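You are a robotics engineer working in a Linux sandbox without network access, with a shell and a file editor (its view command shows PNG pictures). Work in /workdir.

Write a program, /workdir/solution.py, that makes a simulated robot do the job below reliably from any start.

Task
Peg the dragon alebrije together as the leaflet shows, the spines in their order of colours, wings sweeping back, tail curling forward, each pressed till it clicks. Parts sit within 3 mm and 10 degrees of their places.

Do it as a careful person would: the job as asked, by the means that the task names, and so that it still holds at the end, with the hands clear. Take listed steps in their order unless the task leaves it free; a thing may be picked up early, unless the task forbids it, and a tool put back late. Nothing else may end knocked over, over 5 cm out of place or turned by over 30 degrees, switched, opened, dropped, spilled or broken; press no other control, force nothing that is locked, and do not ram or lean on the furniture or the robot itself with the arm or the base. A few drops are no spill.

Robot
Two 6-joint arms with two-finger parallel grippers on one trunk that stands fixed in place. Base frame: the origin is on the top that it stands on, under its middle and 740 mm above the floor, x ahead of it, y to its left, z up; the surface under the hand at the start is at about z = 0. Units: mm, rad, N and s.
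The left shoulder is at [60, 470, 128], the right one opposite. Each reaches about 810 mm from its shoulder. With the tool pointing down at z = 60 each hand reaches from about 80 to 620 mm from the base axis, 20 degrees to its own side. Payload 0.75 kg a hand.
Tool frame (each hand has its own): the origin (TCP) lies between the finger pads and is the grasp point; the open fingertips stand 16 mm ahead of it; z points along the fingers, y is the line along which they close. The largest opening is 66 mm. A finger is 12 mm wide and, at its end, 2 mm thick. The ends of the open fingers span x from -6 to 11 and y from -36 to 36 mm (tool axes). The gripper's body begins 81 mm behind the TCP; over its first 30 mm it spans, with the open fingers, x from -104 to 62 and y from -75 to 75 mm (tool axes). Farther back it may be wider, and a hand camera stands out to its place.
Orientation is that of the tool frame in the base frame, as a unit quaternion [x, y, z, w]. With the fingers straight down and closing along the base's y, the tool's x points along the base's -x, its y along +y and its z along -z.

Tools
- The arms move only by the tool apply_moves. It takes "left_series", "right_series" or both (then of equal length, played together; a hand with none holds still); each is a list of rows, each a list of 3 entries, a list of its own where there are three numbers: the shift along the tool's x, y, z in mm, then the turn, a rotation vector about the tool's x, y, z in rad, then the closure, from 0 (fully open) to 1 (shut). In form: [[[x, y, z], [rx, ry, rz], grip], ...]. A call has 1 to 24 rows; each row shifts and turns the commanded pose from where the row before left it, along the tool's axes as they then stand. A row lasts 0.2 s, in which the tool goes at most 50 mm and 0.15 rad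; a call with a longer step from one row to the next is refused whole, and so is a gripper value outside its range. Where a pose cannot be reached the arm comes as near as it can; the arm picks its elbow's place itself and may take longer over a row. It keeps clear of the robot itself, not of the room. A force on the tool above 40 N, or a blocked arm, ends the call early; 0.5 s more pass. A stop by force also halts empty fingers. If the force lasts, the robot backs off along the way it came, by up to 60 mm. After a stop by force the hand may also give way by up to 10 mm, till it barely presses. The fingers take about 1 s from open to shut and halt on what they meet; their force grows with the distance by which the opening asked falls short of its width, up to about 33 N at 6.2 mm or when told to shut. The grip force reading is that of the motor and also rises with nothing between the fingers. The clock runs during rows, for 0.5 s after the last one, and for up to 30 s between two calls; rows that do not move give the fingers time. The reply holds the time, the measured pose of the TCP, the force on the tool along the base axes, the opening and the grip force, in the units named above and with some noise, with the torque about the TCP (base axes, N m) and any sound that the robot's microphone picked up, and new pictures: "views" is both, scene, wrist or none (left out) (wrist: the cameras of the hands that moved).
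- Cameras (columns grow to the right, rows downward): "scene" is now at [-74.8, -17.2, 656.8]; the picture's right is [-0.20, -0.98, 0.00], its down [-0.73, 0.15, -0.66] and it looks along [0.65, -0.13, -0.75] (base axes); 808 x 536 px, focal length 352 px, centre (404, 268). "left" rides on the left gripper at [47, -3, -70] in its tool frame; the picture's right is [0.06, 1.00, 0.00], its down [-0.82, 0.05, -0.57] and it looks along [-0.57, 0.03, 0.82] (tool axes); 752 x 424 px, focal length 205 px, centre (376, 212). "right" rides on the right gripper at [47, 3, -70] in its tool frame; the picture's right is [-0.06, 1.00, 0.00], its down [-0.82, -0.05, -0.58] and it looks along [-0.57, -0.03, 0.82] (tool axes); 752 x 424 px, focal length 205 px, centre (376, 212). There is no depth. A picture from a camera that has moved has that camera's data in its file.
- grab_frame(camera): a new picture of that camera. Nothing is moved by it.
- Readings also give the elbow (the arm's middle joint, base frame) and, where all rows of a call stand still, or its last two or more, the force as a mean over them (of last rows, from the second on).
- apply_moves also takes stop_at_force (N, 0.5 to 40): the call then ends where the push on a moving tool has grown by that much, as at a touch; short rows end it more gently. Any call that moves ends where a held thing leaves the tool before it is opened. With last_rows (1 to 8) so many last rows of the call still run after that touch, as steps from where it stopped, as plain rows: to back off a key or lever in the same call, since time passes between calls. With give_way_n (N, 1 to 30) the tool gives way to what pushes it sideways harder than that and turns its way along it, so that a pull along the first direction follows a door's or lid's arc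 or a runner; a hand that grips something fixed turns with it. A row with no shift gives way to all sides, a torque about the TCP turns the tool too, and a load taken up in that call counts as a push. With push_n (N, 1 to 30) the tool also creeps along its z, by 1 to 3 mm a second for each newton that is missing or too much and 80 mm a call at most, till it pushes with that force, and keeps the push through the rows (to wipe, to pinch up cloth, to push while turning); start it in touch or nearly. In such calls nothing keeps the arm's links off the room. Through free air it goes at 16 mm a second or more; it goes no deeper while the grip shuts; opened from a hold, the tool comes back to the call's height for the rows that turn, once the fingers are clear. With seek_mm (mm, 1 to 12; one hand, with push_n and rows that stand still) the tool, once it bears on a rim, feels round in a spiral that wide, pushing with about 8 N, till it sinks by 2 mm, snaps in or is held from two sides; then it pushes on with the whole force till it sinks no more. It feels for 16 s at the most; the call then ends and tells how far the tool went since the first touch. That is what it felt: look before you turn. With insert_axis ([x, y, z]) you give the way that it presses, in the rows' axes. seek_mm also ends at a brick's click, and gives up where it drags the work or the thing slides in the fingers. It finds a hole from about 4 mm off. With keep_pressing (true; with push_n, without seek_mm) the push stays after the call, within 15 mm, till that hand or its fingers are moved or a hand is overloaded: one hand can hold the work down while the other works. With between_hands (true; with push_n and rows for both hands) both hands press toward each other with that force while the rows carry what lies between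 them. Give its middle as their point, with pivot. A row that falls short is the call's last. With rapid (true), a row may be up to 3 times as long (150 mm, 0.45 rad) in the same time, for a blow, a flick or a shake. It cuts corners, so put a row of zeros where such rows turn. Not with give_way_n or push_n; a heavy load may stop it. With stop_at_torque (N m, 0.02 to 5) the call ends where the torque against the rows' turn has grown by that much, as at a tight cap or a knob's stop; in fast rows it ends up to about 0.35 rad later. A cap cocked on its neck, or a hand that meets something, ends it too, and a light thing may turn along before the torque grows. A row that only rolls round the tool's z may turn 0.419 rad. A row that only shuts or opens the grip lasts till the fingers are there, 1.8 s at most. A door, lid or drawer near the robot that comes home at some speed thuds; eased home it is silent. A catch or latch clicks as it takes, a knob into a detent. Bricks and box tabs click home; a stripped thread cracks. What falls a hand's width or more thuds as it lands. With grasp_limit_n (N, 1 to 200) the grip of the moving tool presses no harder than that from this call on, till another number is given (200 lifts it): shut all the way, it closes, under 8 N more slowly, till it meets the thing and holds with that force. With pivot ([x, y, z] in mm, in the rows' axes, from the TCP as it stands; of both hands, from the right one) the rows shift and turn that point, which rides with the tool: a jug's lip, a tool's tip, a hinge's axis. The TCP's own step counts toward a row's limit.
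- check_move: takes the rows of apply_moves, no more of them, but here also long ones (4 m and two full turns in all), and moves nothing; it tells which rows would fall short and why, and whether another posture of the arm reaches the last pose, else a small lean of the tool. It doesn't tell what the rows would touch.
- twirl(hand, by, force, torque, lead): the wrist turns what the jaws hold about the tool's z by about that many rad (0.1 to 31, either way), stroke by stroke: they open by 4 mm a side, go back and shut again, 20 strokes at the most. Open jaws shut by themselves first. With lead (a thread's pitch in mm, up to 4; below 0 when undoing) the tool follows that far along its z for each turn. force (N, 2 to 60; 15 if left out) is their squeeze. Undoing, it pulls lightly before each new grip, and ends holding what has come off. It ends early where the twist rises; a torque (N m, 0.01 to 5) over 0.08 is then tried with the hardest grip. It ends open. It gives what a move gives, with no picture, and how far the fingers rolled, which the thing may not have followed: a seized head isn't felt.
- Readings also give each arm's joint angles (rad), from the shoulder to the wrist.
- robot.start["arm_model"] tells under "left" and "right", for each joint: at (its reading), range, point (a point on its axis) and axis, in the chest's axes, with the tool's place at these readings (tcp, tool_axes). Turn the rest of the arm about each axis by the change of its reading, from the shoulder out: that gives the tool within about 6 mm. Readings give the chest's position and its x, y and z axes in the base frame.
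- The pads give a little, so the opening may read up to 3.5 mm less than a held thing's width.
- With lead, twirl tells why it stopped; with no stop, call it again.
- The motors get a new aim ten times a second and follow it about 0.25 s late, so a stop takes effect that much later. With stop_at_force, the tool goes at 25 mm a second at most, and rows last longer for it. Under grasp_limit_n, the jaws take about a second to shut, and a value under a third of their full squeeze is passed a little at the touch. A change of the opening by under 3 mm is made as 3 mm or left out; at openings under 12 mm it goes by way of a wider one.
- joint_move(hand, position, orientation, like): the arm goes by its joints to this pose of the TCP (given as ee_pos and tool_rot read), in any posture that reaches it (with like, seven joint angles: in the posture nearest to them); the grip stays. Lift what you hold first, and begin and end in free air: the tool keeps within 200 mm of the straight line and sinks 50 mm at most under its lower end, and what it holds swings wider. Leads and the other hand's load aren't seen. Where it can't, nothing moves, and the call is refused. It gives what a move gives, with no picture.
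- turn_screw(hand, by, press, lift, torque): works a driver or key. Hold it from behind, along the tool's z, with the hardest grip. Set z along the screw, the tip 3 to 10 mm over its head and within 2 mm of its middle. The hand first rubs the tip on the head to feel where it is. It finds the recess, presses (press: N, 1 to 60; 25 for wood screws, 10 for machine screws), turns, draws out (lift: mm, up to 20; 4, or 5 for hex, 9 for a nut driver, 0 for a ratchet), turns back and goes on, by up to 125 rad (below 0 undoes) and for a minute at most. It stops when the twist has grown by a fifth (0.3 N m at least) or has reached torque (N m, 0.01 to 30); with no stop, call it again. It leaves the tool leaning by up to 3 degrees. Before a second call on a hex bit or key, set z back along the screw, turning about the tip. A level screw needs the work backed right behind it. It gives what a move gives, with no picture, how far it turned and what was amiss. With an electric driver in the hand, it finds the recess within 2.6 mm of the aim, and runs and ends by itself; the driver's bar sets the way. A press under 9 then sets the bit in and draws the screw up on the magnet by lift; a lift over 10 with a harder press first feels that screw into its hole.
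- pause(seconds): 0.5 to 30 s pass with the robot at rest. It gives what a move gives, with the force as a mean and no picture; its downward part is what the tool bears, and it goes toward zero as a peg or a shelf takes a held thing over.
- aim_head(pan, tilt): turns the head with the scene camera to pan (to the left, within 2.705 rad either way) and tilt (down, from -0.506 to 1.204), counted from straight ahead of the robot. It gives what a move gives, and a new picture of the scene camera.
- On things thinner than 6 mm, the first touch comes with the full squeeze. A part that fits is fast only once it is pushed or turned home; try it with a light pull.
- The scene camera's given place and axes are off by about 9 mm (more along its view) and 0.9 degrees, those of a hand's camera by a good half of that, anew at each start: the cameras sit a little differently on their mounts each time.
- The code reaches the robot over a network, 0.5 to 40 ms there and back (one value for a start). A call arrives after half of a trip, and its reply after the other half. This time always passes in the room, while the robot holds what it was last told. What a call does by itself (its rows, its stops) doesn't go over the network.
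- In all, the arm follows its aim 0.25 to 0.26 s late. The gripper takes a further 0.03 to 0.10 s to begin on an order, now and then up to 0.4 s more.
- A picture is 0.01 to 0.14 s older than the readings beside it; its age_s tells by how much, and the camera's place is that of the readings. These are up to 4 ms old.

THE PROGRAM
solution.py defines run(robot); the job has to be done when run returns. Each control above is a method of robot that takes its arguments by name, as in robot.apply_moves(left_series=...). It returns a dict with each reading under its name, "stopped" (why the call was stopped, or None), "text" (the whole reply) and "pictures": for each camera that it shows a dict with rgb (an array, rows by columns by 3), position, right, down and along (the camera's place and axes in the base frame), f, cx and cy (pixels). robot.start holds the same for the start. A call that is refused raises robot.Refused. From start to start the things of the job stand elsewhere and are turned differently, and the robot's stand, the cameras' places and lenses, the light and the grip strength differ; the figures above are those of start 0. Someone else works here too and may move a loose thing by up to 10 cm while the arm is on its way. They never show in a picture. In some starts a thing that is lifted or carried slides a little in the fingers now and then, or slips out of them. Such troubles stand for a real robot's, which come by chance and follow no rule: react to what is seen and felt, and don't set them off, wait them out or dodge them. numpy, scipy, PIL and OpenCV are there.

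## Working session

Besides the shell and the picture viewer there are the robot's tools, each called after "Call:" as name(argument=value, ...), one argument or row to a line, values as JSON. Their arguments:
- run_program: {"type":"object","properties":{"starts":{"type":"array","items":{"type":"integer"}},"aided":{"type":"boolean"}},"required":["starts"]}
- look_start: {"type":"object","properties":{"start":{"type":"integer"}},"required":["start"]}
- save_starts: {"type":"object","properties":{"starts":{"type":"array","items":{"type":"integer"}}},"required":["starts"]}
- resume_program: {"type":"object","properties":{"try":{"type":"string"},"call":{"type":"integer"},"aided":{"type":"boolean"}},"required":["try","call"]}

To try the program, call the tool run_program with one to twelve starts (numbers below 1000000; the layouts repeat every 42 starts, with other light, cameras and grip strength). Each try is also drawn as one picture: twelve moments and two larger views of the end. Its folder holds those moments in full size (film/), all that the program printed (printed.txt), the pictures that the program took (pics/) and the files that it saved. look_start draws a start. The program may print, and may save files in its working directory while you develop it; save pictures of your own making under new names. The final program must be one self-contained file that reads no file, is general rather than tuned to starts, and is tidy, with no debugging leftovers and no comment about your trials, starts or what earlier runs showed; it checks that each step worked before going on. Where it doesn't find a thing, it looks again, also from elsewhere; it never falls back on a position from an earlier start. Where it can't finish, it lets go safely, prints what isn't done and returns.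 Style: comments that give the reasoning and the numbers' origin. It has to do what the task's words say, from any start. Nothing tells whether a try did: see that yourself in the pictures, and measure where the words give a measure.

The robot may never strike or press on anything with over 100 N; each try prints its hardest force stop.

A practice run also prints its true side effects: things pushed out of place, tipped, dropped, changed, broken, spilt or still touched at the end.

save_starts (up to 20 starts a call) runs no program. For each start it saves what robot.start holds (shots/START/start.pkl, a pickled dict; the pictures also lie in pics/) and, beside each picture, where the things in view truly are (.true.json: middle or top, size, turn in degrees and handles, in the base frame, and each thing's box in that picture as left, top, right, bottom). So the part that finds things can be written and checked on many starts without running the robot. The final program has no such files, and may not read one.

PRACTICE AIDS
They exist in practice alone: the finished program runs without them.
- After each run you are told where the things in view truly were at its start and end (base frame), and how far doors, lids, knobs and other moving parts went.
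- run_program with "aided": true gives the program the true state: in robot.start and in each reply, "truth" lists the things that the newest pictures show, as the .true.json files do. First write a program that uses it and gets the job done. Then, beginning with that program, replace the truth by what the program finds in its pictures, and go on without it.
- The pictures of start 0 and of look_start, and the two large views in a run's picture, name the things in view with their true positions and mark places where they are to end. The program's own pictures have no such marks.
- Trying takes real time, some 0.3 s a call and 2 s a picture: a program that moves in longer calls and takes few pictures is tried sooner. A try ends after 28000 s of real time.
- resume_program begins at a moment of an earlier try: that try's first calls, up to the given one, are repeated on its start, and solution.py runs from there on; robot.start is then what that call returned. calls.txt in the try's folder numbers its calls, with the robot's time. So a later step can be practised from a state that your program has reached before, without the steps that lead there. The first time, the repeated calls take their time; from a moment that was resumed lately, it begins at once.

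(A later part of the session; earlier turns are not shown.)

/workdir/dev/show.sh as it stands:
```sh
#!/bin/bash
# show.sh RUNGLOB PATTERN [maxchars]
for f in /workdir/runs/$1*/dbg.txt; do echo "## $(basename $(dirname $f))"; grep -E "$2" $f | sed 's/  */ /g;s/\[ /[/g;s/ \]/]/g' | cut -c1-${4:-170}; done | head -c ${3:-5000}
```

```bash
cd /workdir && sed -n 420,710p src/e_job.py
```

```text
            picture = arm.open_to(0, look=True)["pictures"][arm.name]
            dbg('closed', arm.opening, arm.force, d6(inv(target(0)) @ arm.tool()))
            if abs(arm.opening - part.thickness + 1) > 3:
                raise Trouble(f"the {part.name} is not between the fingers")
        except Trouble:
            arm.open_to(part.opening)
            raise
        # The pads centre the part and lay it flat; along them it stays as it stood.
        off = to6(inv(target(0)) @ arm.tool()) * [1, 0, 1, 0, 1, 0]
        return Hold(part, inv(grasp @ from6(off)), arm.own_view(picture))

    def draw_out(self, arm):
        """A hand cannot work right beside its arm's foot. Where a part stands there, draw its board outward by another."""
        board = arm.name + " board"
        for _ in range(2):
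            B, parts = self.rig.place(board), self.on_board(board)
            room = {p: foot_clearance(arm, p.standing(B) @ p.grasps[0], p.opening) for p in parts}
            handles = [p for p in parts if room[p] > 12]
            if not handles or min(room.values()) > 4:
                return
            way = min(parts, key=room.get).standing(B)[:2, 3] - arm.shoulder[:2]
            way *= min(15 - min(room.values()), 22) / np.linalg.norm(way)  # twice that is still under 5 cm
            # A pull in line with the board's middle turns it least.
            part = min(handles, key=lambda p: abs(np.linalg.det([(p.standing(B) - B)[:2, 3], way])))
            others = np.r_[self.tall_balls(), self.dragon_balls(self.rig.place("dragon"))]
            self.hold_down(False)
            self.park(self.other(arm))
            self.grip(part, max(part.grasps, key=lambda grasp: min(room_at(arm, part.standing(B) @ grasp, others), 25)))
            start = arm.tool()
            try:
                for _ in range(2):  # the second time makes up what friction has kept back
                    arm.shove([shift(*np.r_[way, 0] + (start - arm.tool())[:3, 3]) @ arm.command])
                    dbg('DRAWN', part.name, way, (arm.tool() - start)[:3, 3], arm.force, arm.opening)
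            finally:
                self.rig.forget(board, shift(*(arm.tool() - start)[:2, 3]) @ self.rig.place(board))
                arm.open_to(part.opening)
            arm.rise(100)
            self.locate(arm, board)

    def pick(self, part):
        arm = self.arm_for(part)
        self.rig.clicked = False
        part.hold = self.grip(part, self.best_grasp(part, self.rig.place("dragon"))[1])
        part.state, part.dots = "hand", part.hold.dots
        start, board = arm.tool(), inv(arm.tool()) @ self.rig.place(part.board)
        if part.lean:  # a leaning peg binds in its socket
            peg = part.standing(self.rig.place(part.board)) @ shift(z=-PEG / 2)
            arm.jump(peg @ turn(y=-part.lean / 2) @ inv(peg) @ arm.command)
        picture = arm.rise(80, look=True)["pictures"][arm.name]
        self.rig.touch(part.board)
        self.check_hold(arm, picture)
        lying, lifted = (stands_out(arm.view(picture), T) for T in (self.rig.place(part.board), arm.tool() @ board))
        dbg('  board', round(1000 * lying), round(1000 * lifted))
        if lifted < lying + 0.01:
            self.observe(arm, part.board, picture)
        else:
            arm.move(shift(z=4) @ start, stride=6)
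            arm.open_to(part.opening)
            part.state, part.hold = "board", None
            raise Trouble(f"the board came up with the {part.name}")

    def insert(self, part, thing, seat):
        """Set the peg half way into its hole, feeling round where it meets the rim. seat(T) is the part's place in the thing."""
        arm = self.arm_for(part)

        def target(x, y, height):
            return seat(self.rig.place(thing)) @ shift(x, y, height + PEG) @ inv(part.hold.pose)

        def depth():
            return PEG - (inv(seat(self.rig.place(thing))) @ arm.tool() @ part.hold.pose)[2, 3]

        # Where the camera would look past an end of the dragon, the first look is taken from nearer its middle.
        eye = carry(inv(self.rig.place(thing)) @ target(0, 0, 0), [47, 0, -70])[0]
        self.approach(arm, thing, lambda: target(np.clip(eye, -140, 130) - eye, 0, 64))
        arm.move(target(0, 0, 55), target(0, 0, 24), stride=20)
        for x, y in FEELING:
            picture = arm.look()
            self.check_hold(arm, picture)
            self.observe(arm, thing, picture)
            arm.hover(target(x, y, 4), carry(part.hold.pose, [0, 0, -PEG]), 0.55)
            step, free = depth() - 3.5, min(arm.force[2], 5)
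            log = [depth()]  # dbg(
            # The rim stops the tip at a depth of about 1 mm; friction alone may hold the arm up too.
            for _ in range(7):
                arm.jump(shift(z=step) @ arm.command)
                log += [depth(), arm.force[2]]  # dbg(
                step = -2
                if depth() > 6.5 or arm.force[2] > free + (4 if depth() < 4 else 8):
                    break
            dbg('PECK', part.name, (x, y), round(free), np.array(log))
            self.rig.touch(thing)
            if depth() > 6.5 or self.rig.clicked:
                return
            part.hold.knock()
            arm.rise(25)
        raise Trouble(f"the {part.name} did not find its hole in the {thing}")

    def push(self, part, forces, floor):
        """Press harder and harder until a click, or until the TCP is less than floor mm over the slot. Then let go."""
        arm = self.arm_for(part)
        command, start = arm.command, arm.tool()
        # Straight down, a push near either end would tip the dragon. It is slanted toward the middle of the feet
        # (x = 30), by 20 degrees at the tail, which is still too little to slide them.
        slant = 0 if self.holding else (30 - SLOTS[part.slot, 0]) / 310
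        way = (inv(start) @ self.rig.place("dragon"))[:3, :3] @ [slant, 0, -1] / np.hypot(slant, 1)
        self.rig.touch("dragon")
        try:
            for force in forces:
                if self.rig.clicked or arm.tool()[2, 3] < SLOTS[part.slot, 2] + floor:
                    break
                arm.play(arm.still(6), push_n=force, insert_axis=way.round(3).tolist())
                dbg('  press', force, round(start[2, 3] - arm.tool()[2, 3], 1), arm.force, arm.opening)
            arm.jump(command @ shift(z=(inv(start) @ arm.tool())[2, 3] + 2))
        finally:  # whatever happens, the hand must not lift the dragon by this part
            if arm.opening > 1:
                arm.open_to(part.thickness + 22)
            part.state, part.hold = "home" if self.rig.clicked else "slot", None

    def press_in_grip(self, part):
        # The fingers slip from about 22 N, and their tips are to stay 6 mm up. A horn, on which they slip sooner,
        # is only let down into its hole.
        self.push(part, () if part.name == "horn" else FORCES, 16 + 6)
        self.arm_for(part).rise(part.top[1] + 30)

    def press_on_cone(self, part):
        """A horn's point is too small to press on. Fingers that shut on its steep upper part wedge there instead."""
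        arm, grasp = self.arm_for(part), shift(z=26) @ part.grasps[0]

        def target():
            return part.seated(self.rig.place("dragon")) @ grasp

        arm.open_to(part.opening)
        self.approach(arm, "dragon", lambda: shift(z=44) @ target())
        arm.hover(target(), np.array([2.5, 0, 16]), 0.9)
        start, around = arm.command, np.r_[self.tall_balls(), arm_balls(self.left, self.left.tool())]
        # The horn may have rolled between the pads or on the hole's rim. While it is loose, it is turned back,
        # in several strokes where the hand has no room for the whole angle. 3 degrees are not worth a stroke.
        for stroke in range(3):
            if stroke:
                arm.open_to(part.opening)
                arm.jump(start)
            picture = arm.open_to(0, look=True)["pictures"][arm.name]
            dbg('cone', arm.opening, arm.force)
            if arm.opening < 2:
                part.state = "lost"
                raise Trouble("the horn is no longer in its hole")
            spin = part.dots.spin(arm.own_view(picture), inv(grasp))
            twists = [inv(grasp) @ turn(z=-np.sign(spin) * angle) @ grasp for angle in np.arange(abs(spin), 0.05, -0.05)]
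            free = [twist for twist in twists if room_at(arm, arm.tool() @ twist, around) > 0]
            dbg('SPUN', round(np.degrees(spin)), len(twists), len(free), [round(np.degrees(wrap(np.radians(t['yaw']) - yaw_of(self.rig.place('dragon'))))) for t in _LOG[-1].get('truth', []) if 'horn' in t['name'] and np.linalg.norm((t['centre'] - arm.tool()[:3, 3])[:2]) < 12])
            if free:
                arm.jump(start @ free[0])
            if not free or free[0] is twists[0]:
                break
        self.push(part, FORCES, 34)
        arm.rise(50)

    def press_on_top(self, part):
        """Where the part slips in the grip before it clicks, the shut fingertips press on its top."""
        arm, grasp = self.arm_for(part), self.best_grasp(part, self.rig.place("dragon"))[1]

        def target(height, lean):
            top = part.seated(self.rig.place("dragon")) @ shift(part.top[0], 0, part.top[1]) @ turn(z=yaw_of(grasp @ DOWN)) @ DOWN
            out = (top[:2, 3] - arm.shoulder[:2]) / np.linalg.norm(top[:2, 3] - arm.shoulder[:2])
            return frame(turn(lean * out[1], -lean * out[0])[:3, :3] @ top[:3, :3], top[:3, 3]) @ shift(-2.5, 0, -18 - height)

        # Far out, a tall part's top is only reached with the wrist leaning toward the shoulder.
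        lean = next((lean for lean in (0, 0.07, 0.14, 0.21) if arm.slack(target(36, lean)) > 0), 0.28)
        arm.open_to(30)
        self.approach(arm, "dragon", lambda: target(30, lean))
        arm.open_to(0)
        arm.hover(target(8, lean), np.array([2.5, 0, 18]), 0.7)
        self.push(part, FORCES, part.top[1] + 18 - 6)
        arm.rise(30)

    def put_back(self, part):
        """Stand the part in its socket again; failing that, let go of it just over the board."""
        arm = self.arm_for(part)
        try:
            self.insert(part, part.board, part.standing)
            state = "board"
        except Trouble:
            self.travel(arm, shift(z=PEG + 4) @ part.standing(self.rig.place(part.board)) @ inv(part.hold.pose))
            state = "lost"
        arm.open_to(part.opening)
        part.state, part.hold = state, None
        arm.rise(100)

    def hold_down(self, wanted):
        """Begin or end pressing the rump onto the table with the left fingertips."""
        arm = self.left
        if wanted and not self.holding:
            self.park(self.right)
            arm.open_to(16)
            self.approach(arm, "dragon", lambda: shift(z=60) @ self.rig.place("dragon") @ BACK)
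            arm.move(shift(z=25) @ self.rig.place("dragon") @ BACK)
            arm.hover(shift(z=8) @ self.rig.place("dragon") @ BACK, np.zeros(3), 2)
            self.holding = True
            arm.play(arm.still(6), push_n=7, keep_pressing=True)
            self.rig.touch("dragon")
            dbg('hold', arm.force, d6(inv(self.rig.place("dragon") @ BACK) @ arm.tool()))
            if np.linalg.norm((arm.tool() - self.rig.place("dragon") @ BACK)[:3, 3]) > 9:
                raise Trouble("the left hand has missed the rump")
        elif self.holding and not wanted:
            self.holding = False
            self.rig.touch("dragon")
            arm.jump(arm.command)
            arm.rise(60)

    def mount(self, part):
        arm = self.arm_for(part)
        if part.state == "board":
            self.draw_out(self.left)
            self.draw_out(self.right)
        if part.state != "slot":
            self.make_room(part)
        self.hold_down(self.needs_hold(part))
        if not self.holding:
            self.park(self.other(arm))
        if part.state == "board":
            self.pick(part)
        if part.state == "hand":
            self.insert(part, "dragon", part.seated)
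            self.press_in_grip(part)
        if part.state == "slot" and part.name == "horn":
            self.press_on_cone(part)
        if part.state == "slot":
            self.press_on_top(part)
        if part.state != "home":
            raise Trouble(f"the {part.name} has not clicked")

    def get_clear(self):
        self.hold_down(False)
        for arm in self.rig.arms:
            self.park(arm)

    def recover(self):
        """Get clear, and see whether anything has been moved."""
        self.get_clear()
        for thing, T in self.survey().items():
            change = to6(inv(self.rig.place(thing)) @ T)
            dbg('survey', thing, d6(inv(self.rig.place(thing)) @ T))
            if np.linalg.norm(change[:2]) > 16 or abs(change[5]) > 0.13:
                self.rig.forget(thing, T)
                arm = min(self.rig.arms, key=lambda arm: np.linalg.norm(arm.shoulder - T[:3, 3]))
                self.locate(arm, thing)
                self.park(arm)

    def persist(self, part):
        """Mount a part, taking it up again after each trouble."""
        for attempt in range(6):
            dbg('=====', part.name, part.state)
            try:
                if attempt:
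                    self.recover()
                if attempt == 3 and part.state == "hand":  # a fresh grip shows anew how the part lies
                    self.put_back(part)
                if part.state not in ("home", "lost"):
                    self.mount(part)
                return
            except Trouble as trouble:
                print(f"{part.name}: {trouble}")
                dbg('TROUBLE', trouble)

    def assemble(self):
        """The order is binding, so the work ends at a part that cannot be mounted."""
        self.prepare()
        for part in self.parts:
            self.persist(part)
            if part.state != "home":
                return

    def let_go(self):
        for part in self.parts:
            if part.state == "hand":
                self.put_back(part)

    def work(self):
        for step in (self.assemble, self.let_go, self.get_clear):
            try:
                step()
            except Trouble as trouble:
                print(trouble)
        missing = [p.name for p in self.parts if p.state != "home"]
        print("Not done: " + ", ".join(missing) if missing else "All parts have clicked home.")


def run(robot):
    Job(robot).work()
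```

Call:
resume_program(
  try="052_start1028",
  call=297,
  aided=true,
)

```text
start 1028: the program ran to its end; ended at 585 s after 109 calls; force stops 0; side effects: none; picture: runs/053_start1028/film.png
truly, at the start (base frame, mm): dragon body middle [252.0, -147.0, 62.0], turned -18.0 degrees; red spine middle [225.0, 245.0, 28.0], turned -79.0 degrees; orange spine middle [171.0, 209.0, 31.0], turned -79.0 degrees; yellow spine middle [244.0, 147.0, 34.0], turned -79.0 degrees; green spine middle [189.0, 111.0, 35.0], turned -79.0 degrees; blue spine middle [161.0, 258.0, 34.0], turned -79.0 degrees; purple spine middle [234.0, 196.0, 31.0], turned -79.0 degrees; pink spine middle [180.0, 160.0, 28.0], turned -79.0 degrees; white horn middle [323.0, -466.0, 34.0], turned -79.0 degrees; yellow ear middle [303.0, -368.0, 39.0], turned -79.0 degrees; orange wing middle [348.0, -392.0, 56.0], turned -79.0 degrees; white horn middle [333.0, -515.0, 34.0], turned -79.0 degrees; yellow ear middle [313.0, -417.0, 39.0], turned -79.0 degrees; orange wing middle [388.0, -384.0, 56.0], turned -79.0 degrees; green tail middle [395.0, -495.0, 63.0], turned -79.0 degrees; wing drying board middle [352.0, -435.0, 9.0], turned -79.0 degrees
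truly, at the end (base frame, mm): dragon body middle [208.0, -28.0, 62.0], turned 19.0 degrees; red spine middle [172.0, -40.0, 96.0], turned 18.0 degrees; orange spine middle [196.0, -32.0, 101.0], turned 18.0 degrees; yellow spine middle [219.0, -24.0, 104.0], turned 19.0 degrees; green spine middle [242.0, -16.0, 105.0], turned 20.0 degrees; blue spine middle [265.0, -8.0, 103.0], turned 19.0 degrees; purple spine middle [288.0, 0.0, 99.0], turned 19.0 degrees; pink spine middle [311.0, 7.0, 94.0], turned 19.0 degrees; white horn middle [88.0, -54.0, 137.0], turned 22.0 degrees; yellow ear middle [303.0, -369.0, 39.0], turned -78.0 degrees; orange wing middle [348.0, -392.0, 56.0], turned -78.0 degrees; white horn middle [97.0, -80.0, 137.0], turned 14.0 degrees; yellow ear middle [313.0, -418.0, 39.0], turned -78.0 degrees; orange wing middle [388.0, -384.0, 56.0], turned -78.0 degrees; green tail middle [395.0, -495.0, 63.0], turned -78.0 degrees; wing drying board middle [352.0, -435.0, 9.0], turned -78.0 degrees
```

```bash
cd /workdir && bash dev/show.sh 053 "SPUN|dots|cone|press|TROUBLE|PECK" 3000 200; cat src/d_room.py
```

```text
## 053_start1028
[331 492] PECK horn (0, 0) 4 [-3.73 2.57 3.6 4.66 4. 6.27 4.5 9.07 3.8]
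[343 504] cone 7.6 [0.63 5.13 0.76]
[343 504] dots 0.9075733 (np.int64(25), np.int64(19))
[343 504] SPUN -19 6 5 [-14]
[347 509] cone 7.6 [0.1 6.32 2.11]
[347 509] dots 0.893477 (np.int64(23), np.int64(34))
[347 509] SPUN 3 0 0 [2]
[348 510] press 8 0.1 [0.42 7.67 9.96] 7.6
[349 512] press 13 0.9 [0.24 4.41 14.71] 7.6
[378 548] PECK horn (0, 0) 4 [-4.91 2.09 4.1 4.09 3.8 6.19 4.1 8.4 4.1]
[388 559] cone 7.3 [0.26 0.5 3.73]
[388 559] dots 0.90359104 (np.int64(17), np.int64(22))
[388 559] SPUN -14 4 3 [-18]
[392 564] cone 8.1 [-0.42 -2.98 0.15]
[392 564] dots 0.86223567 (np.int64(20), np.int64(29))
[392 564] SPUN -4 1 1 [-9]
[394 566] press 8 1.3 [0.08 0.73 10.9] 8.1
# ---------------------------------------------------------------------------
# The parts. A part's frame lies on its shoulder, z up the peg, x toward the dragon's tail.
# ---------------------------------------------------------------------------

PEG = 14.0  # length of every peg
SEAT = 1.1  # a clicked part's shoulder lies so far above the slot's black bottom edge in SLOTS


class Part:
    """One part: its socket on the board, its slot in the dragon, its outline (x, z) and how it is taken."""

    def __init__(self, name, board, socket, slot, outline, thickness, grips, opening, top, lean=0.0, yaw=0.0):
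        self.name, self.board, self.socket, self.slot = name, board, socket, slot
        self.thickness, self.opening, self.top, self.yaw = thickness, opening, top, yaw
        # A grip is (x, z, yaw, pitch); pitch lifts the camera. The pads' middle lies 2.5 mm from the TCP toward it.
        self.grasps = [shift(x, 0, z) @ turn(z=a) @ turn(y=b) @ DOWN @ shift(-2.5) for x, z, a, b in grips]
        self.lean = lean  # top-heavy parts lean in their loose sockets, about the peg's middle
        corners = np.array([(x, 0, z) for x, z in outline], float)
        self.rim = np.concatenate([np.linspace(a, b, int(np.linalg.norm(b - a) / 0.1), endpoint=False)
                                   for a, b in zip(corners, np.roll(corners, -1, axis=0))])
        self.balls = np.c_[self.rim[::50], np.full(len(self.rim[::50]), thickness / 2)]
        self.balls[:, [0, 2]] += 2.5 * np.sign(self.balls[:, [0, 2]].mean(0) - self.balls[:, [0, 2]])
        self.state = "board"  # then "hand", "slot" and, after the click, "home"
        self.hold = self.dots = None

    def standing(self, board):
        return board @ shift(*self.socket, BOARD[0, 2] - PEG / 2) @ turn(y=self.lean) @ shift(z=PEG / 2) @ turn(z=self.yaw)

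    def seated(self, dragon):
        return dragon @ shift(*SLOTS[self.slot]) @ turn(z=self.yaw)


SPINE_SOCKETS = [(-50, 30), (-25, -30), (50, 30), (75, -30), (-75, -30), (0, 30), (25, -30)]


def leaflet_steps():
    """The parts in the leaflet's order. Outlines and sockets are measured from hand pictures."""
    def both_sides(half):
        return [(-x, z) for x, z in half] + half[::-1]

    def either_way(x, z, pitch=0.0):
        return (x, z, 0, pitch), (x, z, np.pi, pitch)

    parts = [Part(f"{colour} spine", "left board", SPINE_SOCKETS[k], k, both_sides([(8.5, 0), (10.5, 0.3 * h), (7.5, 0.65 * h), (0.1, h)]),
                  8, either_way(0, 23), 24, (0, h))
             for k, (colour, h) in enumerate(zip(HUES, (34, 40, 45, 47, 45, 40, 34)))]
    # The horns stand only 27 mm apart, so the fingers close along the body, with the other horn between them.
    parts += [Part("horn", "right board", socket, slot, both_sides([(7, 0), (6.5, 15), (4.3, 32), (1.2, 46)]),
                   12, [(0, 24, 0, 0)], 26, (0, 46), yaw=np.pi / 2) for socket, slot in (((25, -35), 8), ((75, -35), 7))]
    # Ears, tail and wings are taken high, so that the fingers' wide roots, the palm and the camera stay over all tips.
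    parts += [Part("ear", "right board", socket, slot, both_sides([(7, 0), (12.5, 19), (11.5, 36), (0.1, 55)]),
                   7, either_way(0, 40), 15, (0, 56)) for socket, slot in (((-25, -35), 9), ((-75, -35), 10))]
    tail = [(-8, 0), (-6, 28), (19, 65), (19, 80), (10, 92), (5, 102), (12, 105), (22, 99), (36, 82), (36, 57), (10, 18), (8, 0)]
    tail_grips = (7, 38, 0, 0.05), (7, 38, np.pi, -0.15)  # from behind, the camera has to lean away from the curl
    parts.append(Part("tail", "right board", (50, 30), 11, tail, 12, tail_grips, 24, (12, 104), lean=0.052))
    wing = [(-11, 0), (-14, 44), (0, 73), (30, 89), (66, 85), (57, 65), (72, 60), (55, 44), (64, 34), (33, 19), (10, 0)]
    parts += [Part("wing", "right board", socket, slot, wing, 7, either_way(0, 38, 0.05), 17, (7, 82), lean=0.07)
              for socket, slot in (((-75, 45), 13), ((-75, 5), 12))]
    return parts


class Dots:
    """The dark dots on a horn, as its hand sees them. Being round, it shows by nothing else how it is turned."""
    STEP = 0.025  # rad round the horn, about half a pixel

    def __init__(self, view, pose):
        self.middle = self.unrolled(view, pose)[15:-15, 32:-32]

    def unrolled(self, view, pose):
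        z, angle = np.meshgrid(np.arange(0, 34, 0.4), np.pi + self.STEP * np.arange(-50, 51), indexing="ij")
        radius = np.interp(z, (0, 15, 32), (6.7, 6.3, 4.3))
        points = np.stack([radius * np.cos(angle), radius * np.sin(angle), z], -1)
        tone = np.log(view.sample(view.project(points, pose)).sum(2) + 30)
        return cv2.morphologyEx(tone, cv2.MORPH_BLACKHAT, np.ones((15, 1)))

    def spin(self, view, pose):
        """How far the horn is turned about its own axis from a pose; 0 where the dots are not made out."""
        score = cv2.matchTemplate(self.unrolled(view, pose), self.middle, cv2.TM_CCOEFF_NORMED)
        dbg('  dots', score.max(), np.unravel_index(score.argmax(), score.shape))
        return self.STEP * (score.max(0).argmax() - 32) * (score.max() > 0.5)


class Hold:
    """How a part lies between the fingers, followed in the pictures of the hand's own camera.

    Where the grip gives, the part sinks by its weight, and a top-heavy one also swings round the pads.
    The camera sees it edge on: its ends and dots give directions, and the width of the edge gives distance.
    """

    def __init__(self, part, pose, view):
        self.first = self.pose = pose  # in the tool frame, as is the view
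        self.round = part.name == "horn"
        self.dots = Dots(view, pose) if self.round else None
        self.slide = np.zeros(2)  # sunk (mm) and swung (rad)
        self.slides = lattice(np.arange(-1, 14, 0.5), np.arange(0, 0.33, 0.01) if part.lean else [0])
        eye = carry(inv(pose), view.pose[:3, 3]) * [1, 0, 1]
        ray = part.rim - eye
        angle, distance = np.arctan2(ray[:, 0], -ray[:, 2]), np.linalg.norm(ray, axis=1)
        # One row of points a pixel, on the nearest edge, and 12 rows and a millimetre beyond the outline.
        # Of a horn only the middle strip is taken: its flanks look alike however it swings.
        rows = np.rint((angle - angle.min()) * view.f).astype(int)
        depth = np.full(rows.max() + 1, np.inf)
        np.minimum.at(depth, rows, distance)
        beyond = np.pad(np.zeros((len(depth) - 4, 11), bool), ((14, 14), (2, 2)), constant_values=True)
        depth = np.pad(ndimage.minimum_filter1d(depth, 3), 12, mode="edge")
        angle = angle.min() + (np.arange(len(depth)) - 12) / view.f
        middle = eye + depth[:, None] * np.c_[np.sin(angle), 0 * angle, -np.cos(angle)]
        points = middle[:, None] + np.outer(np.linspace(-1, 1, 15), [0, 1.5 if self.round else part.thickness / 2 + 1, 0])
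        # What is nearer than about 25 mm shows black.
        shown = view.holds(view.project(points, pose), 10).all(1) & (carry(inv(view.pose) @ pose, middle)[:, 2] > 25)
        self.points, self.beyond = points[shown], beyond[shown]
        self.pad = carry(inv(pose), [2.5, 0, 14])  # the pads pinch hardest at their tips
        self.reference = view.sample(view.project(self.points, pose), self.likeness(view))

    def likeness(self, view):
        """A map that is 1 on the part's plain paint, in light or shade, and 0 on its dots and most else."""
        uv = view.project(self.points[:, 5:10][~self.beyond[:, 7]], self.pose)
        bright = view.rgb.sum(2)
        tint = cv2.GaussianBlur((view.rgb - bright[..., None] / 3) / (bright[..., None] + 25), (0, 0), 0.8)
        own = np.median(view.sample(uv, tint), axis=(0, 1))
        off = np.linalg.norm(tint - own, axis=2)
        if self.round:  # a white horn takes on the table's tint, so its brightness has to help
            level = bright / np.median(view.sample(uv, bright))
            return np.float32(np.exp(-(off / 0.045) ** 4) * ramp(level, 2, 1.5) * ramp(level, 0.3, 0.55))
        beside = cv2.morphologyEx(bright, cv2.MORPH_CLOSE, np.ones((13, 1)))
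        return np.float32(np.exp(-(off / (0.06 + 0.35 * np.linalg.norm(own))) ** 4) * ramp(bright / (beside + 1), 0.4, 0.9))

    def knock(self):
        """Each pad holds a round part at one point only, so a knock on its peg swings it either way."""
        if self.round:
            self.slides = lattice(self.slide[:1], np.arange(-0.4, 0.4, 0.01))

    def moved(self, slide, roll=0.0):
        return self.first @ shift(*self.pad - [0, 0, slide[0]]) @ turn(roll, slide[1]) @ shift(*-self.pad)

    def follow(self, view):
        """Update the pose from a new picture, unless that shows something else."""
        like = self.likeness(view)

        def seen(slide, roll):
            return view.sample(view.project(self.points, self.moved(slide, roll)), like)

        def misfit(slide, roll):
            more = seen(slide, roll) - self.reference
            weight = np.where(self.beyond & (more > 0), 0.25, 1)  # something of the same colour may lie behind
            return np.mean(weight * np.tanh(more / 0.5) ** 2) + 0.003 * np.sum(np.abs(slide - self.slide) / [3, 0.07])

        # The socket held the part a degree or so askew in the first picture; that must not be taken for a swing.
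        best = self.slide
        for _ in range(2):
            roll = min(np.arange(-0.03, 0.031, 0.0025), key=lambda roll: misfit(best, roll))
            best = min(self.slides, key=lambda slide: misfit(slide, roll))
        self.quality = np.corrcoef(seen(best, roll).ravel(), self.reference.ravel())[0, 1]  # dbg(
        if np.corrcoef(seen(best, roll).ravel(), self.reference.ravel())[0, 1] > 0.6:
            self.slide, self.pose = best, self.moved(best)


# ---------------------------------------------------------------------------
# The room, as balls (x, y, z, radius), and the hand, as boxes
# ---------------------------------------------------------------------------


def placed(T, balls):
    return np.c_[carry(T, balls[:, :3]), balls[:, 3]]


def string_of_balls(a, b, radius):
    count = int(np.linalg.norm(np.subtract(b, a)) / (0.7 * radius)) + 2
    return np.c_[np.linspace(a, b, count), np.full(count, radius)]


DRAGON = np.array([[x, 0, ridge - width + 3, width] for x, width, ridge in SECTIONS]
                  + [[x, y, z, r] for x in (-35, 100) for side in (-1, 1) for y, z, r in ((54 * side, 8, 18), (42 * side, 35, 16))])
BOARD_BALLS = np.c_[lattice(np.linspace(-91, 91, 14), np.linspace(-51, 51, 8)), np.full((112, 2), 9.0)]
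# The sheet is 420 mm wide and 265 mm high and leans back by a quarter of that.
LEAFLET = np.array([[x, 0.25 * z + 10, z, 14] for x, z in lattice(np.linspace(-200, 200, 23), np.linspace(10, 255, 15))]
                   + [[x, y, 20, 20] for x, y in lattice((-190, 190), range(30, 190, 25))])
POLE = np.r_[string_of_balls((0, 0, 30), (-70, 0, 600), 30), [[0, 0, 0, 55]]]
# From side views of the hand, in its frame: x from and to, half width in y (beyond the opening, for the first two), z.
HAND = np.array([[-14, 14, 13, -5, 18], [-33, 33, 25, -70, -5], [-26, 26, 78, -100, -68], [24, 76, 24, -110, -58],
                 [-118, -25, 36, -135, -86], [-42, 42, 42, -235, -95]], float)


def from_hand(T, points, opening):
    width = HAND[:, 2] + opening / 2 * (np.arange(len(HAND)) < 2)
    low, high = np.c_[HAND[:, 0], -width, HAND[:, 3]], np.c_[HAND[:, 1], width, HAND[:, 4]]
    p = carry(inv(T), points)[:, None]
    return np.linalg.norm(p - np.clip(p, low, high), axis=2).min(1)


def foot_clearance(arm, T, opening):
    """The robot keeps the hand out of a dome round the arm's own foot; its size is what check_move tells."""
    return from_hand(T, [[*arm.shoulder[:2], 9]], opening)[0] - 121


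def clearance(arm, T, balls, opening=30.0):
    """Least distance (mm) from the hand at a pose, and from its arm, to the balls."""
    distance, joints = from_hand(T, balls[:, :3], opening), arm.links(T)
    for a, b in zip(joints, joints[1:]):
        share = np.clip((balls[:, :3] - a) @ (b - a) / ((b - a) @ (b - a)), 0, 1)
        distance = np.minimum(distance, np.linalg.norm(balls[:, :3] - a - share[:, None] * (b - a), axis=1) - 40)
    return (distance - balls[:, 3]).min()


def room_at(arm, T, balls):
    """Clearance, with the room that the joints have left counted in at 150 mm a radian."""
    return min(clearance(arm, T, balls), 150 * arm.slack(T))


def arm_balls(arm, T):
    shoulder, elbow, wrist = arm.links(T)
    hand = np.r_[string_of_balls((0, 0, -35), (0, 0, -200), 48), string_of_balls((0, -55, -85), (0, 55, -85), 28),
                 string_of_balls((50, 0, -85), (-85, 0, -110), 36)]
    return np.r_[placed(T, hand), string_of_balls(shoulder, elbow, 45), string_of_balls(elbow, wrist, 42)]


# Where the body is narrow enough for the fingers: the rump and the snout, with the camera on the outer side.
RUMP, SNOUT = shift(132, 0, 62) @ turn(z=np.pi) @ DOWN, shift(-139, 0, 96) @ DOWN
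SNOUT_LEANING = shift(-143, 0, 96) @ turn(y=-0.3) @ DOWN  # away from the horns
BACK = shift(136, 0, 94) @ turn(z=np.pi) @ DOWN  # the fingertips on top of the rump, beside the tail's slot


def fork(grasp):
    """The opening that just nips an end with the pads' leading edges. Shut fingers would squeeze it out like a pip."""
    return 2 * np.interp(grasp[0, 3] - 6 * np.sign(grasp[0, 3]), *SECTIONS[:, :2].T) - 3.5


def axle(grasp):
    """The x about which the dragon turns when an end is moved sideways.

    Its feet rub round x = 25, some 85 mm from there on average; that puts the pivot beyond this middle.
    """
    return 25 - 85 ** 2 / (grasp[0, 3] - 25)


def plan_slide(start, low, tall, holds, wanted, fault):
    """Cheapest way to slide the dragon to a good place, as a list of ((arm, grasp), poses); None if there is none.

    Both ends taper, so a pinch there neither pulls nor twists: the dragon is steered like a wheelbarrow.
    The body has to keep off the low balls, the hand off the tall ones. wanted(poses) gives a
    rough extra cost of ending at many places at once; fault(pose) adds what only a slow test shows.
    """
    cell, origin = np.array([12, 12, 2 * np.pi / 48]), (24, 30, 0)
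    first = np.array([start[0, 3], start[1, 3], yaw_of(start)])
    grid = on_table(*np.moveaxis((np.moveaxis(np.indices((49, 61, 48)), 0, -1) - origin) * cell + first, -1, 0))
    floor = lattice(range(-200, 800, 5), range(-700, 700, 5))

    def spot(p):
        return np.moveaxis(grid[..., :2, :2] @ p[:2] + grid[..., :2, 3], -1, 0)

    def distance_map(balls):
        room = np.full(len(floor), np.inf)
        for ball in balls:
            room = np.minimum(room, np.hypot(*(floor - ball[:2]).T) - ball[3])
        return lambda u, v: ndimage.map_coordinates(room.reshape(280, 200), [v / 5 + 140, u / 5 + 40], order=1)

    to_low, to_tall = distance_map(low), distance_map(tall)
    # The table's front edge lies just behind the pole.
    room = np.min([np.minimum(to_low(*spot(ball)), spot(ball)[0] + 10) - ball[3] for ball in DRAGON], axis=0)
    toll = np.where(room > min(8, room[origin] - 5), 1 + np.maximum(35 - room, 0) / 6, np.inf)
    toll[[0, -1]] = toll[:, [0, -1]] = np.inf
    tolls = []
    for arm, grasp in holds:
        below, beside = to_low(*spot(grasp[:2, 3])), to_tall(*spot(carry(grasp, [0, 0, -90])))
        free = (arm.slack(grid @ grasp) > 0.1) & (arm.slack(grid @ shift(z=50) @ grasp) > 0)
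        free &= np.hypot(*(spot(grasp[:2, 3]).T - arm.shoulder[:2]).T) > 200
        # The fingers stay above the boards, and the hand reaches 78 mm to the side.
        free &= (below > min(45, below[origin] - 5)) & (beside > np.clip(beside[origin] - 5, 60, 88))
        tolls.append(np.where(free, toll, np.inf))
    tolls, pivots = np.array(tolls), np.array([axle(grasp) for _, grasp in holds])

    # A search in waves that keeps the cheapest arrival in each cell. Rows are x, y, yaw, hold, cost, parent.
    # Costs are in mm of sliding: a step of yaw swings the hand by 25 mm, and a new grip counts as 200.
    def key_of(rows):
        index = np.rint([rows[:, 3], *((rows[:, :3] - first) / cell + origin).T]).astype(int)
        return np.ravel_multi_index(index, tolls.shape, ("clip", "clip", "clip", "wrap"))

    nodes, best = np.zeros((0, 6)), np.full(tolls.size, np.inf)
    wave, lengths = np.array([[*first, k, 0, -1] for k in range(len(holds))]), 1.0
    while len(wave):
        key = key_of(wave)
        wave[:, 4] += lengths * tolls.ravel()[key]
        order = np.argsort(wave[:, 4])
        order = order[np.unique(key[order], return_index=True)[1]]
        order = order[wave[order, 4] < np.minimum(best[key[order]] - 5, 2500)]
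        best[key[order]] = wave[order, 4]
        x, y, yaw, hold, cost = wave[order, :5].T
        parent, pivot = len(nodes) + np.arange(len(order)), pivots[hold.astype(int)]
        nodes = np.r_[nodes, wave[order]]
        wave, lengths = [np.c_[x, y, yaw, 0 * x + k, cost + 200, parent] for k in range(len(holds))], [1] * len(holds)
        for push, turned in ((3, 1), (3, -1), (20, 0), (20, 1), (20, -1)):  # some push keeps the end in the fork
            new = yaw + turned * cell[2]
            way = pivot * (np.exp(1j * yaw) - np.exp(1j * new)) + np.sign(pivot) * push * np.exp(0.5j * (yaw + new))
            wave.append(np.c_[x + way.real, y + way.imag, new, hold, cost, parent])
            lengths.append(np.hypot(push, 25 * turned))
        wave, lengths = np.concatenate(wave), np.repeat(lengths, len(order))
    total = nodes[:, 4] + wanted(on_table(*nodes[:, :3].T)) + 12 * (tolls.ravel()[key_of(nodes)] - 1)
    order = np.argsort(total)
    order = order[np.sort(np.unique(key_of(nodes[order]) % toll.size, return_index=True)[1])]
    least, last = np.inf, None
    for candidate in order[:1500]:
        if total[candidate] >= least:
            break
        exact = total[candidate] + fault(on_table(*nodes[candidate, :3]))
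        if exact < least:
            least, last = exact, candidate
    if last is None:
        return None
    legs = []
    while nodes[last, 5] >= 0:
        node, last = nodes[last], int(nodes[last, 5])
        if node[3] == nodes[last, 3]:
            if not legs or legs[0][0] is not holds[int(node[3])]:
                legs.insert(0, (holds[int(node[3])], []))
            legs[0][1].insert(0, on_table(*node[:3]))
    return legs
```

Call:
resume_program(
  try="052_start1018",
  call=273,
  aided=true,
)

```text
start 1018: the program ran to its end; ended at 615 s after 124 calls; force stops 0; side effects: none; picture: runs/054_start1018/film.png
truly, at the start (base frame, mm): dragon body middle [292.0, -106.0, 62.0], turned 74.0 degrees; red spine middle [225.0, 263.0, 28.0], turned -106.0 degrees; orange spine middle [161.0, 256.0, 31.0], turned -106.0 degrees; yellow spine middle [197.0, 167.0, 34.0], turned -106.0 degrees; green spine middle [132.0, 160.0, 35.0], turned -106.0 degrees; blue spine middle [175.0, 304.0, 34.0], turned -106.0 degrees; purple spine middle [211.0, 215.0, 31.0], turned -106.0 degrees; pink spine middle [147.0, 208.0, 28.0], turned -106.0 degrees; white horn middle [262.0, -420.0, 34.0], turned -126.0 degrees; yellow ear middle [321.0, -339.0, 39.0], turned -126.0 degrees; orange wing middle [334.0, -389.0, 56.0], turned -126.0 degrees; white horn middle [232.0, -460.0, 34.0], turned -126.0 degrees; yellow ear middle [291.0, -380.0, 39.0], turned -126.0 degrees; orange wing middle [366.0, -413.0, 56.0], turned -126.0 degrees; green tail middle [289.0, -492.0, 63.0], turned -126.0 degrees; wing drying board middle [305.0, -420.0, 9.0], turned -126.0 degrees
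truly, at the end (base frame, mm): dragon body middle [321.0, 52.0, 62.0], turned 80.0 degrees; red spine middle [314.0, 15.0, 96.0], turned 80.0 degrees; orange spine middle [319.0, 39.0, 101.0], turned 79.0 degrees; yellow spine middle [323.0, 63.0, 104.0], turned 80.0 degrees; green spine middle [327.0, 87.0, 105.0], turned 79.0 degrees; blue spine middle [332.0, 111.0, 103.0], turned 80.0 degrees; purple spine middle [336.0, 136.0, 99.0], turned 80.0 degrees; pink spine middle [340.0, 160.0, 94.0], turned 80.0 degrees; white horn middle [286.0, -65.0, 137.0], turned 83.0 degrees; yellow ear middle [327.0, -338.0, 39.0], turned -126.0 degrees; orange wing middle [340.0, -387.0, 56.0], turned -126.0 degrees; white horn middle [313.0, -70.0, 137.0], turned 81.0 degrees; yellow ear middle [297.0, -378.0, 39.0], turned -126.0 degrees; orange wing middle [375.0, -412.0, 56.0], turned -126.0 degrees; green tail middle [295.0, -491.0, 63.0], turned -126.0 degrees; wing drying board middle [311.0, -419.0, 9.0], turned -126.0 degrees
```

Call:
resume_program(
  try="052_start1017",
  call=292,
  aided=true,
)

```text
start 1017: the program ran to its end; ended at 579 s after 110 calls; force stops 0; side effects: none; picture: runs/055_start1017/film.png
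truly, at the start (base frame, mm): dragon body middle [219.0, -46.0, 62.0], turned 51.0 degrees; red spine middle [432.0, 322.0, 28.0], turned -99.0 degrees; orange spine middle [369.0, 306.0, 31.0], turned -99.0 degrees; yellow spine middle [417.0, 223.0, 34.0], turned -99.0 degrees; green spine middle [354.0, 207.0, 35.0], turned -99.0 degrees; blue spine middle [377.0, 356.0, 34.0], turned -99.0 degrees; purple spine middle [425.0, 272.0, 31.0], turned -99.0 degrees; pink spine middle [361.0, 257.0, 28.0], turned -99.0 degrees; white horn middle [239.0, -401.0, 34.0], turned -95.0 degrees; yellow ear middle [248.0, -302.0, 39.0], turned -95.0 degrees; orange wing middle [285.0, -337.0, 56.0], turned -95.0 degrees; white horn middle [235.0, -451.0, 34.0], turned -95.0 degrees; yellow ear middle [244.0, -352.0, 39.0], turned -95.0 degrees; orange wing middle [325.0, -341.0, 56.0], turned -95.0 degrees; green tail middle [300.0, -449.0, 63.0], turned -95.0 degrees; spine drying board middle [395.0, 277.0, 9.0], turned -99.0 degrees
truly, at the end (base frame, mm): dragon body middle [233.0, -6.0, 62.0], turned 43.0 degrees; red spine middle [206.0, -32.0, 96.0], turned 42.0 degrees; orange spine middle [224.0, -15.0, 101.0], turned 42.0 degrees; yellow spine middle [242.0, 2.0, 104.0], turned 43.0 degrees; green spine middle [260.0, 18.0, 105.0], turned 43.0 degrees; blue spine middle [278.0, 35.0, 103.0], turned 43.0 degrees; purple spine middle [296.0, 52.0, 99.0], turned 43.0 degrees; pink spine middle [314.0, 68.0, 94.0], turned 44.0 degrees; white horn middle [135.0, -79.0, 137.0], turned 46.0 degrees; yellow ear middle [249.0, -301.0, 39.0], turned -95.0 degrees; orange wing middle [286.0, -336.0, 56.0], turned -95.0 degrees; white horn middle [153.0, -99.0,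 137.0], turned 42.0 degrees; yellow ear middle [244.0, -351.0, 39.0], turned -95.0 degrees; orange wing middle [326.0, -340.0, 56.0], turned -95.0 degrees; green tail middle [301.0, -448.0, 63.0], turned -95.0 degrees; wing drying board middle [277.0, -379.0, 9.0], turned -95.0 degrees
```

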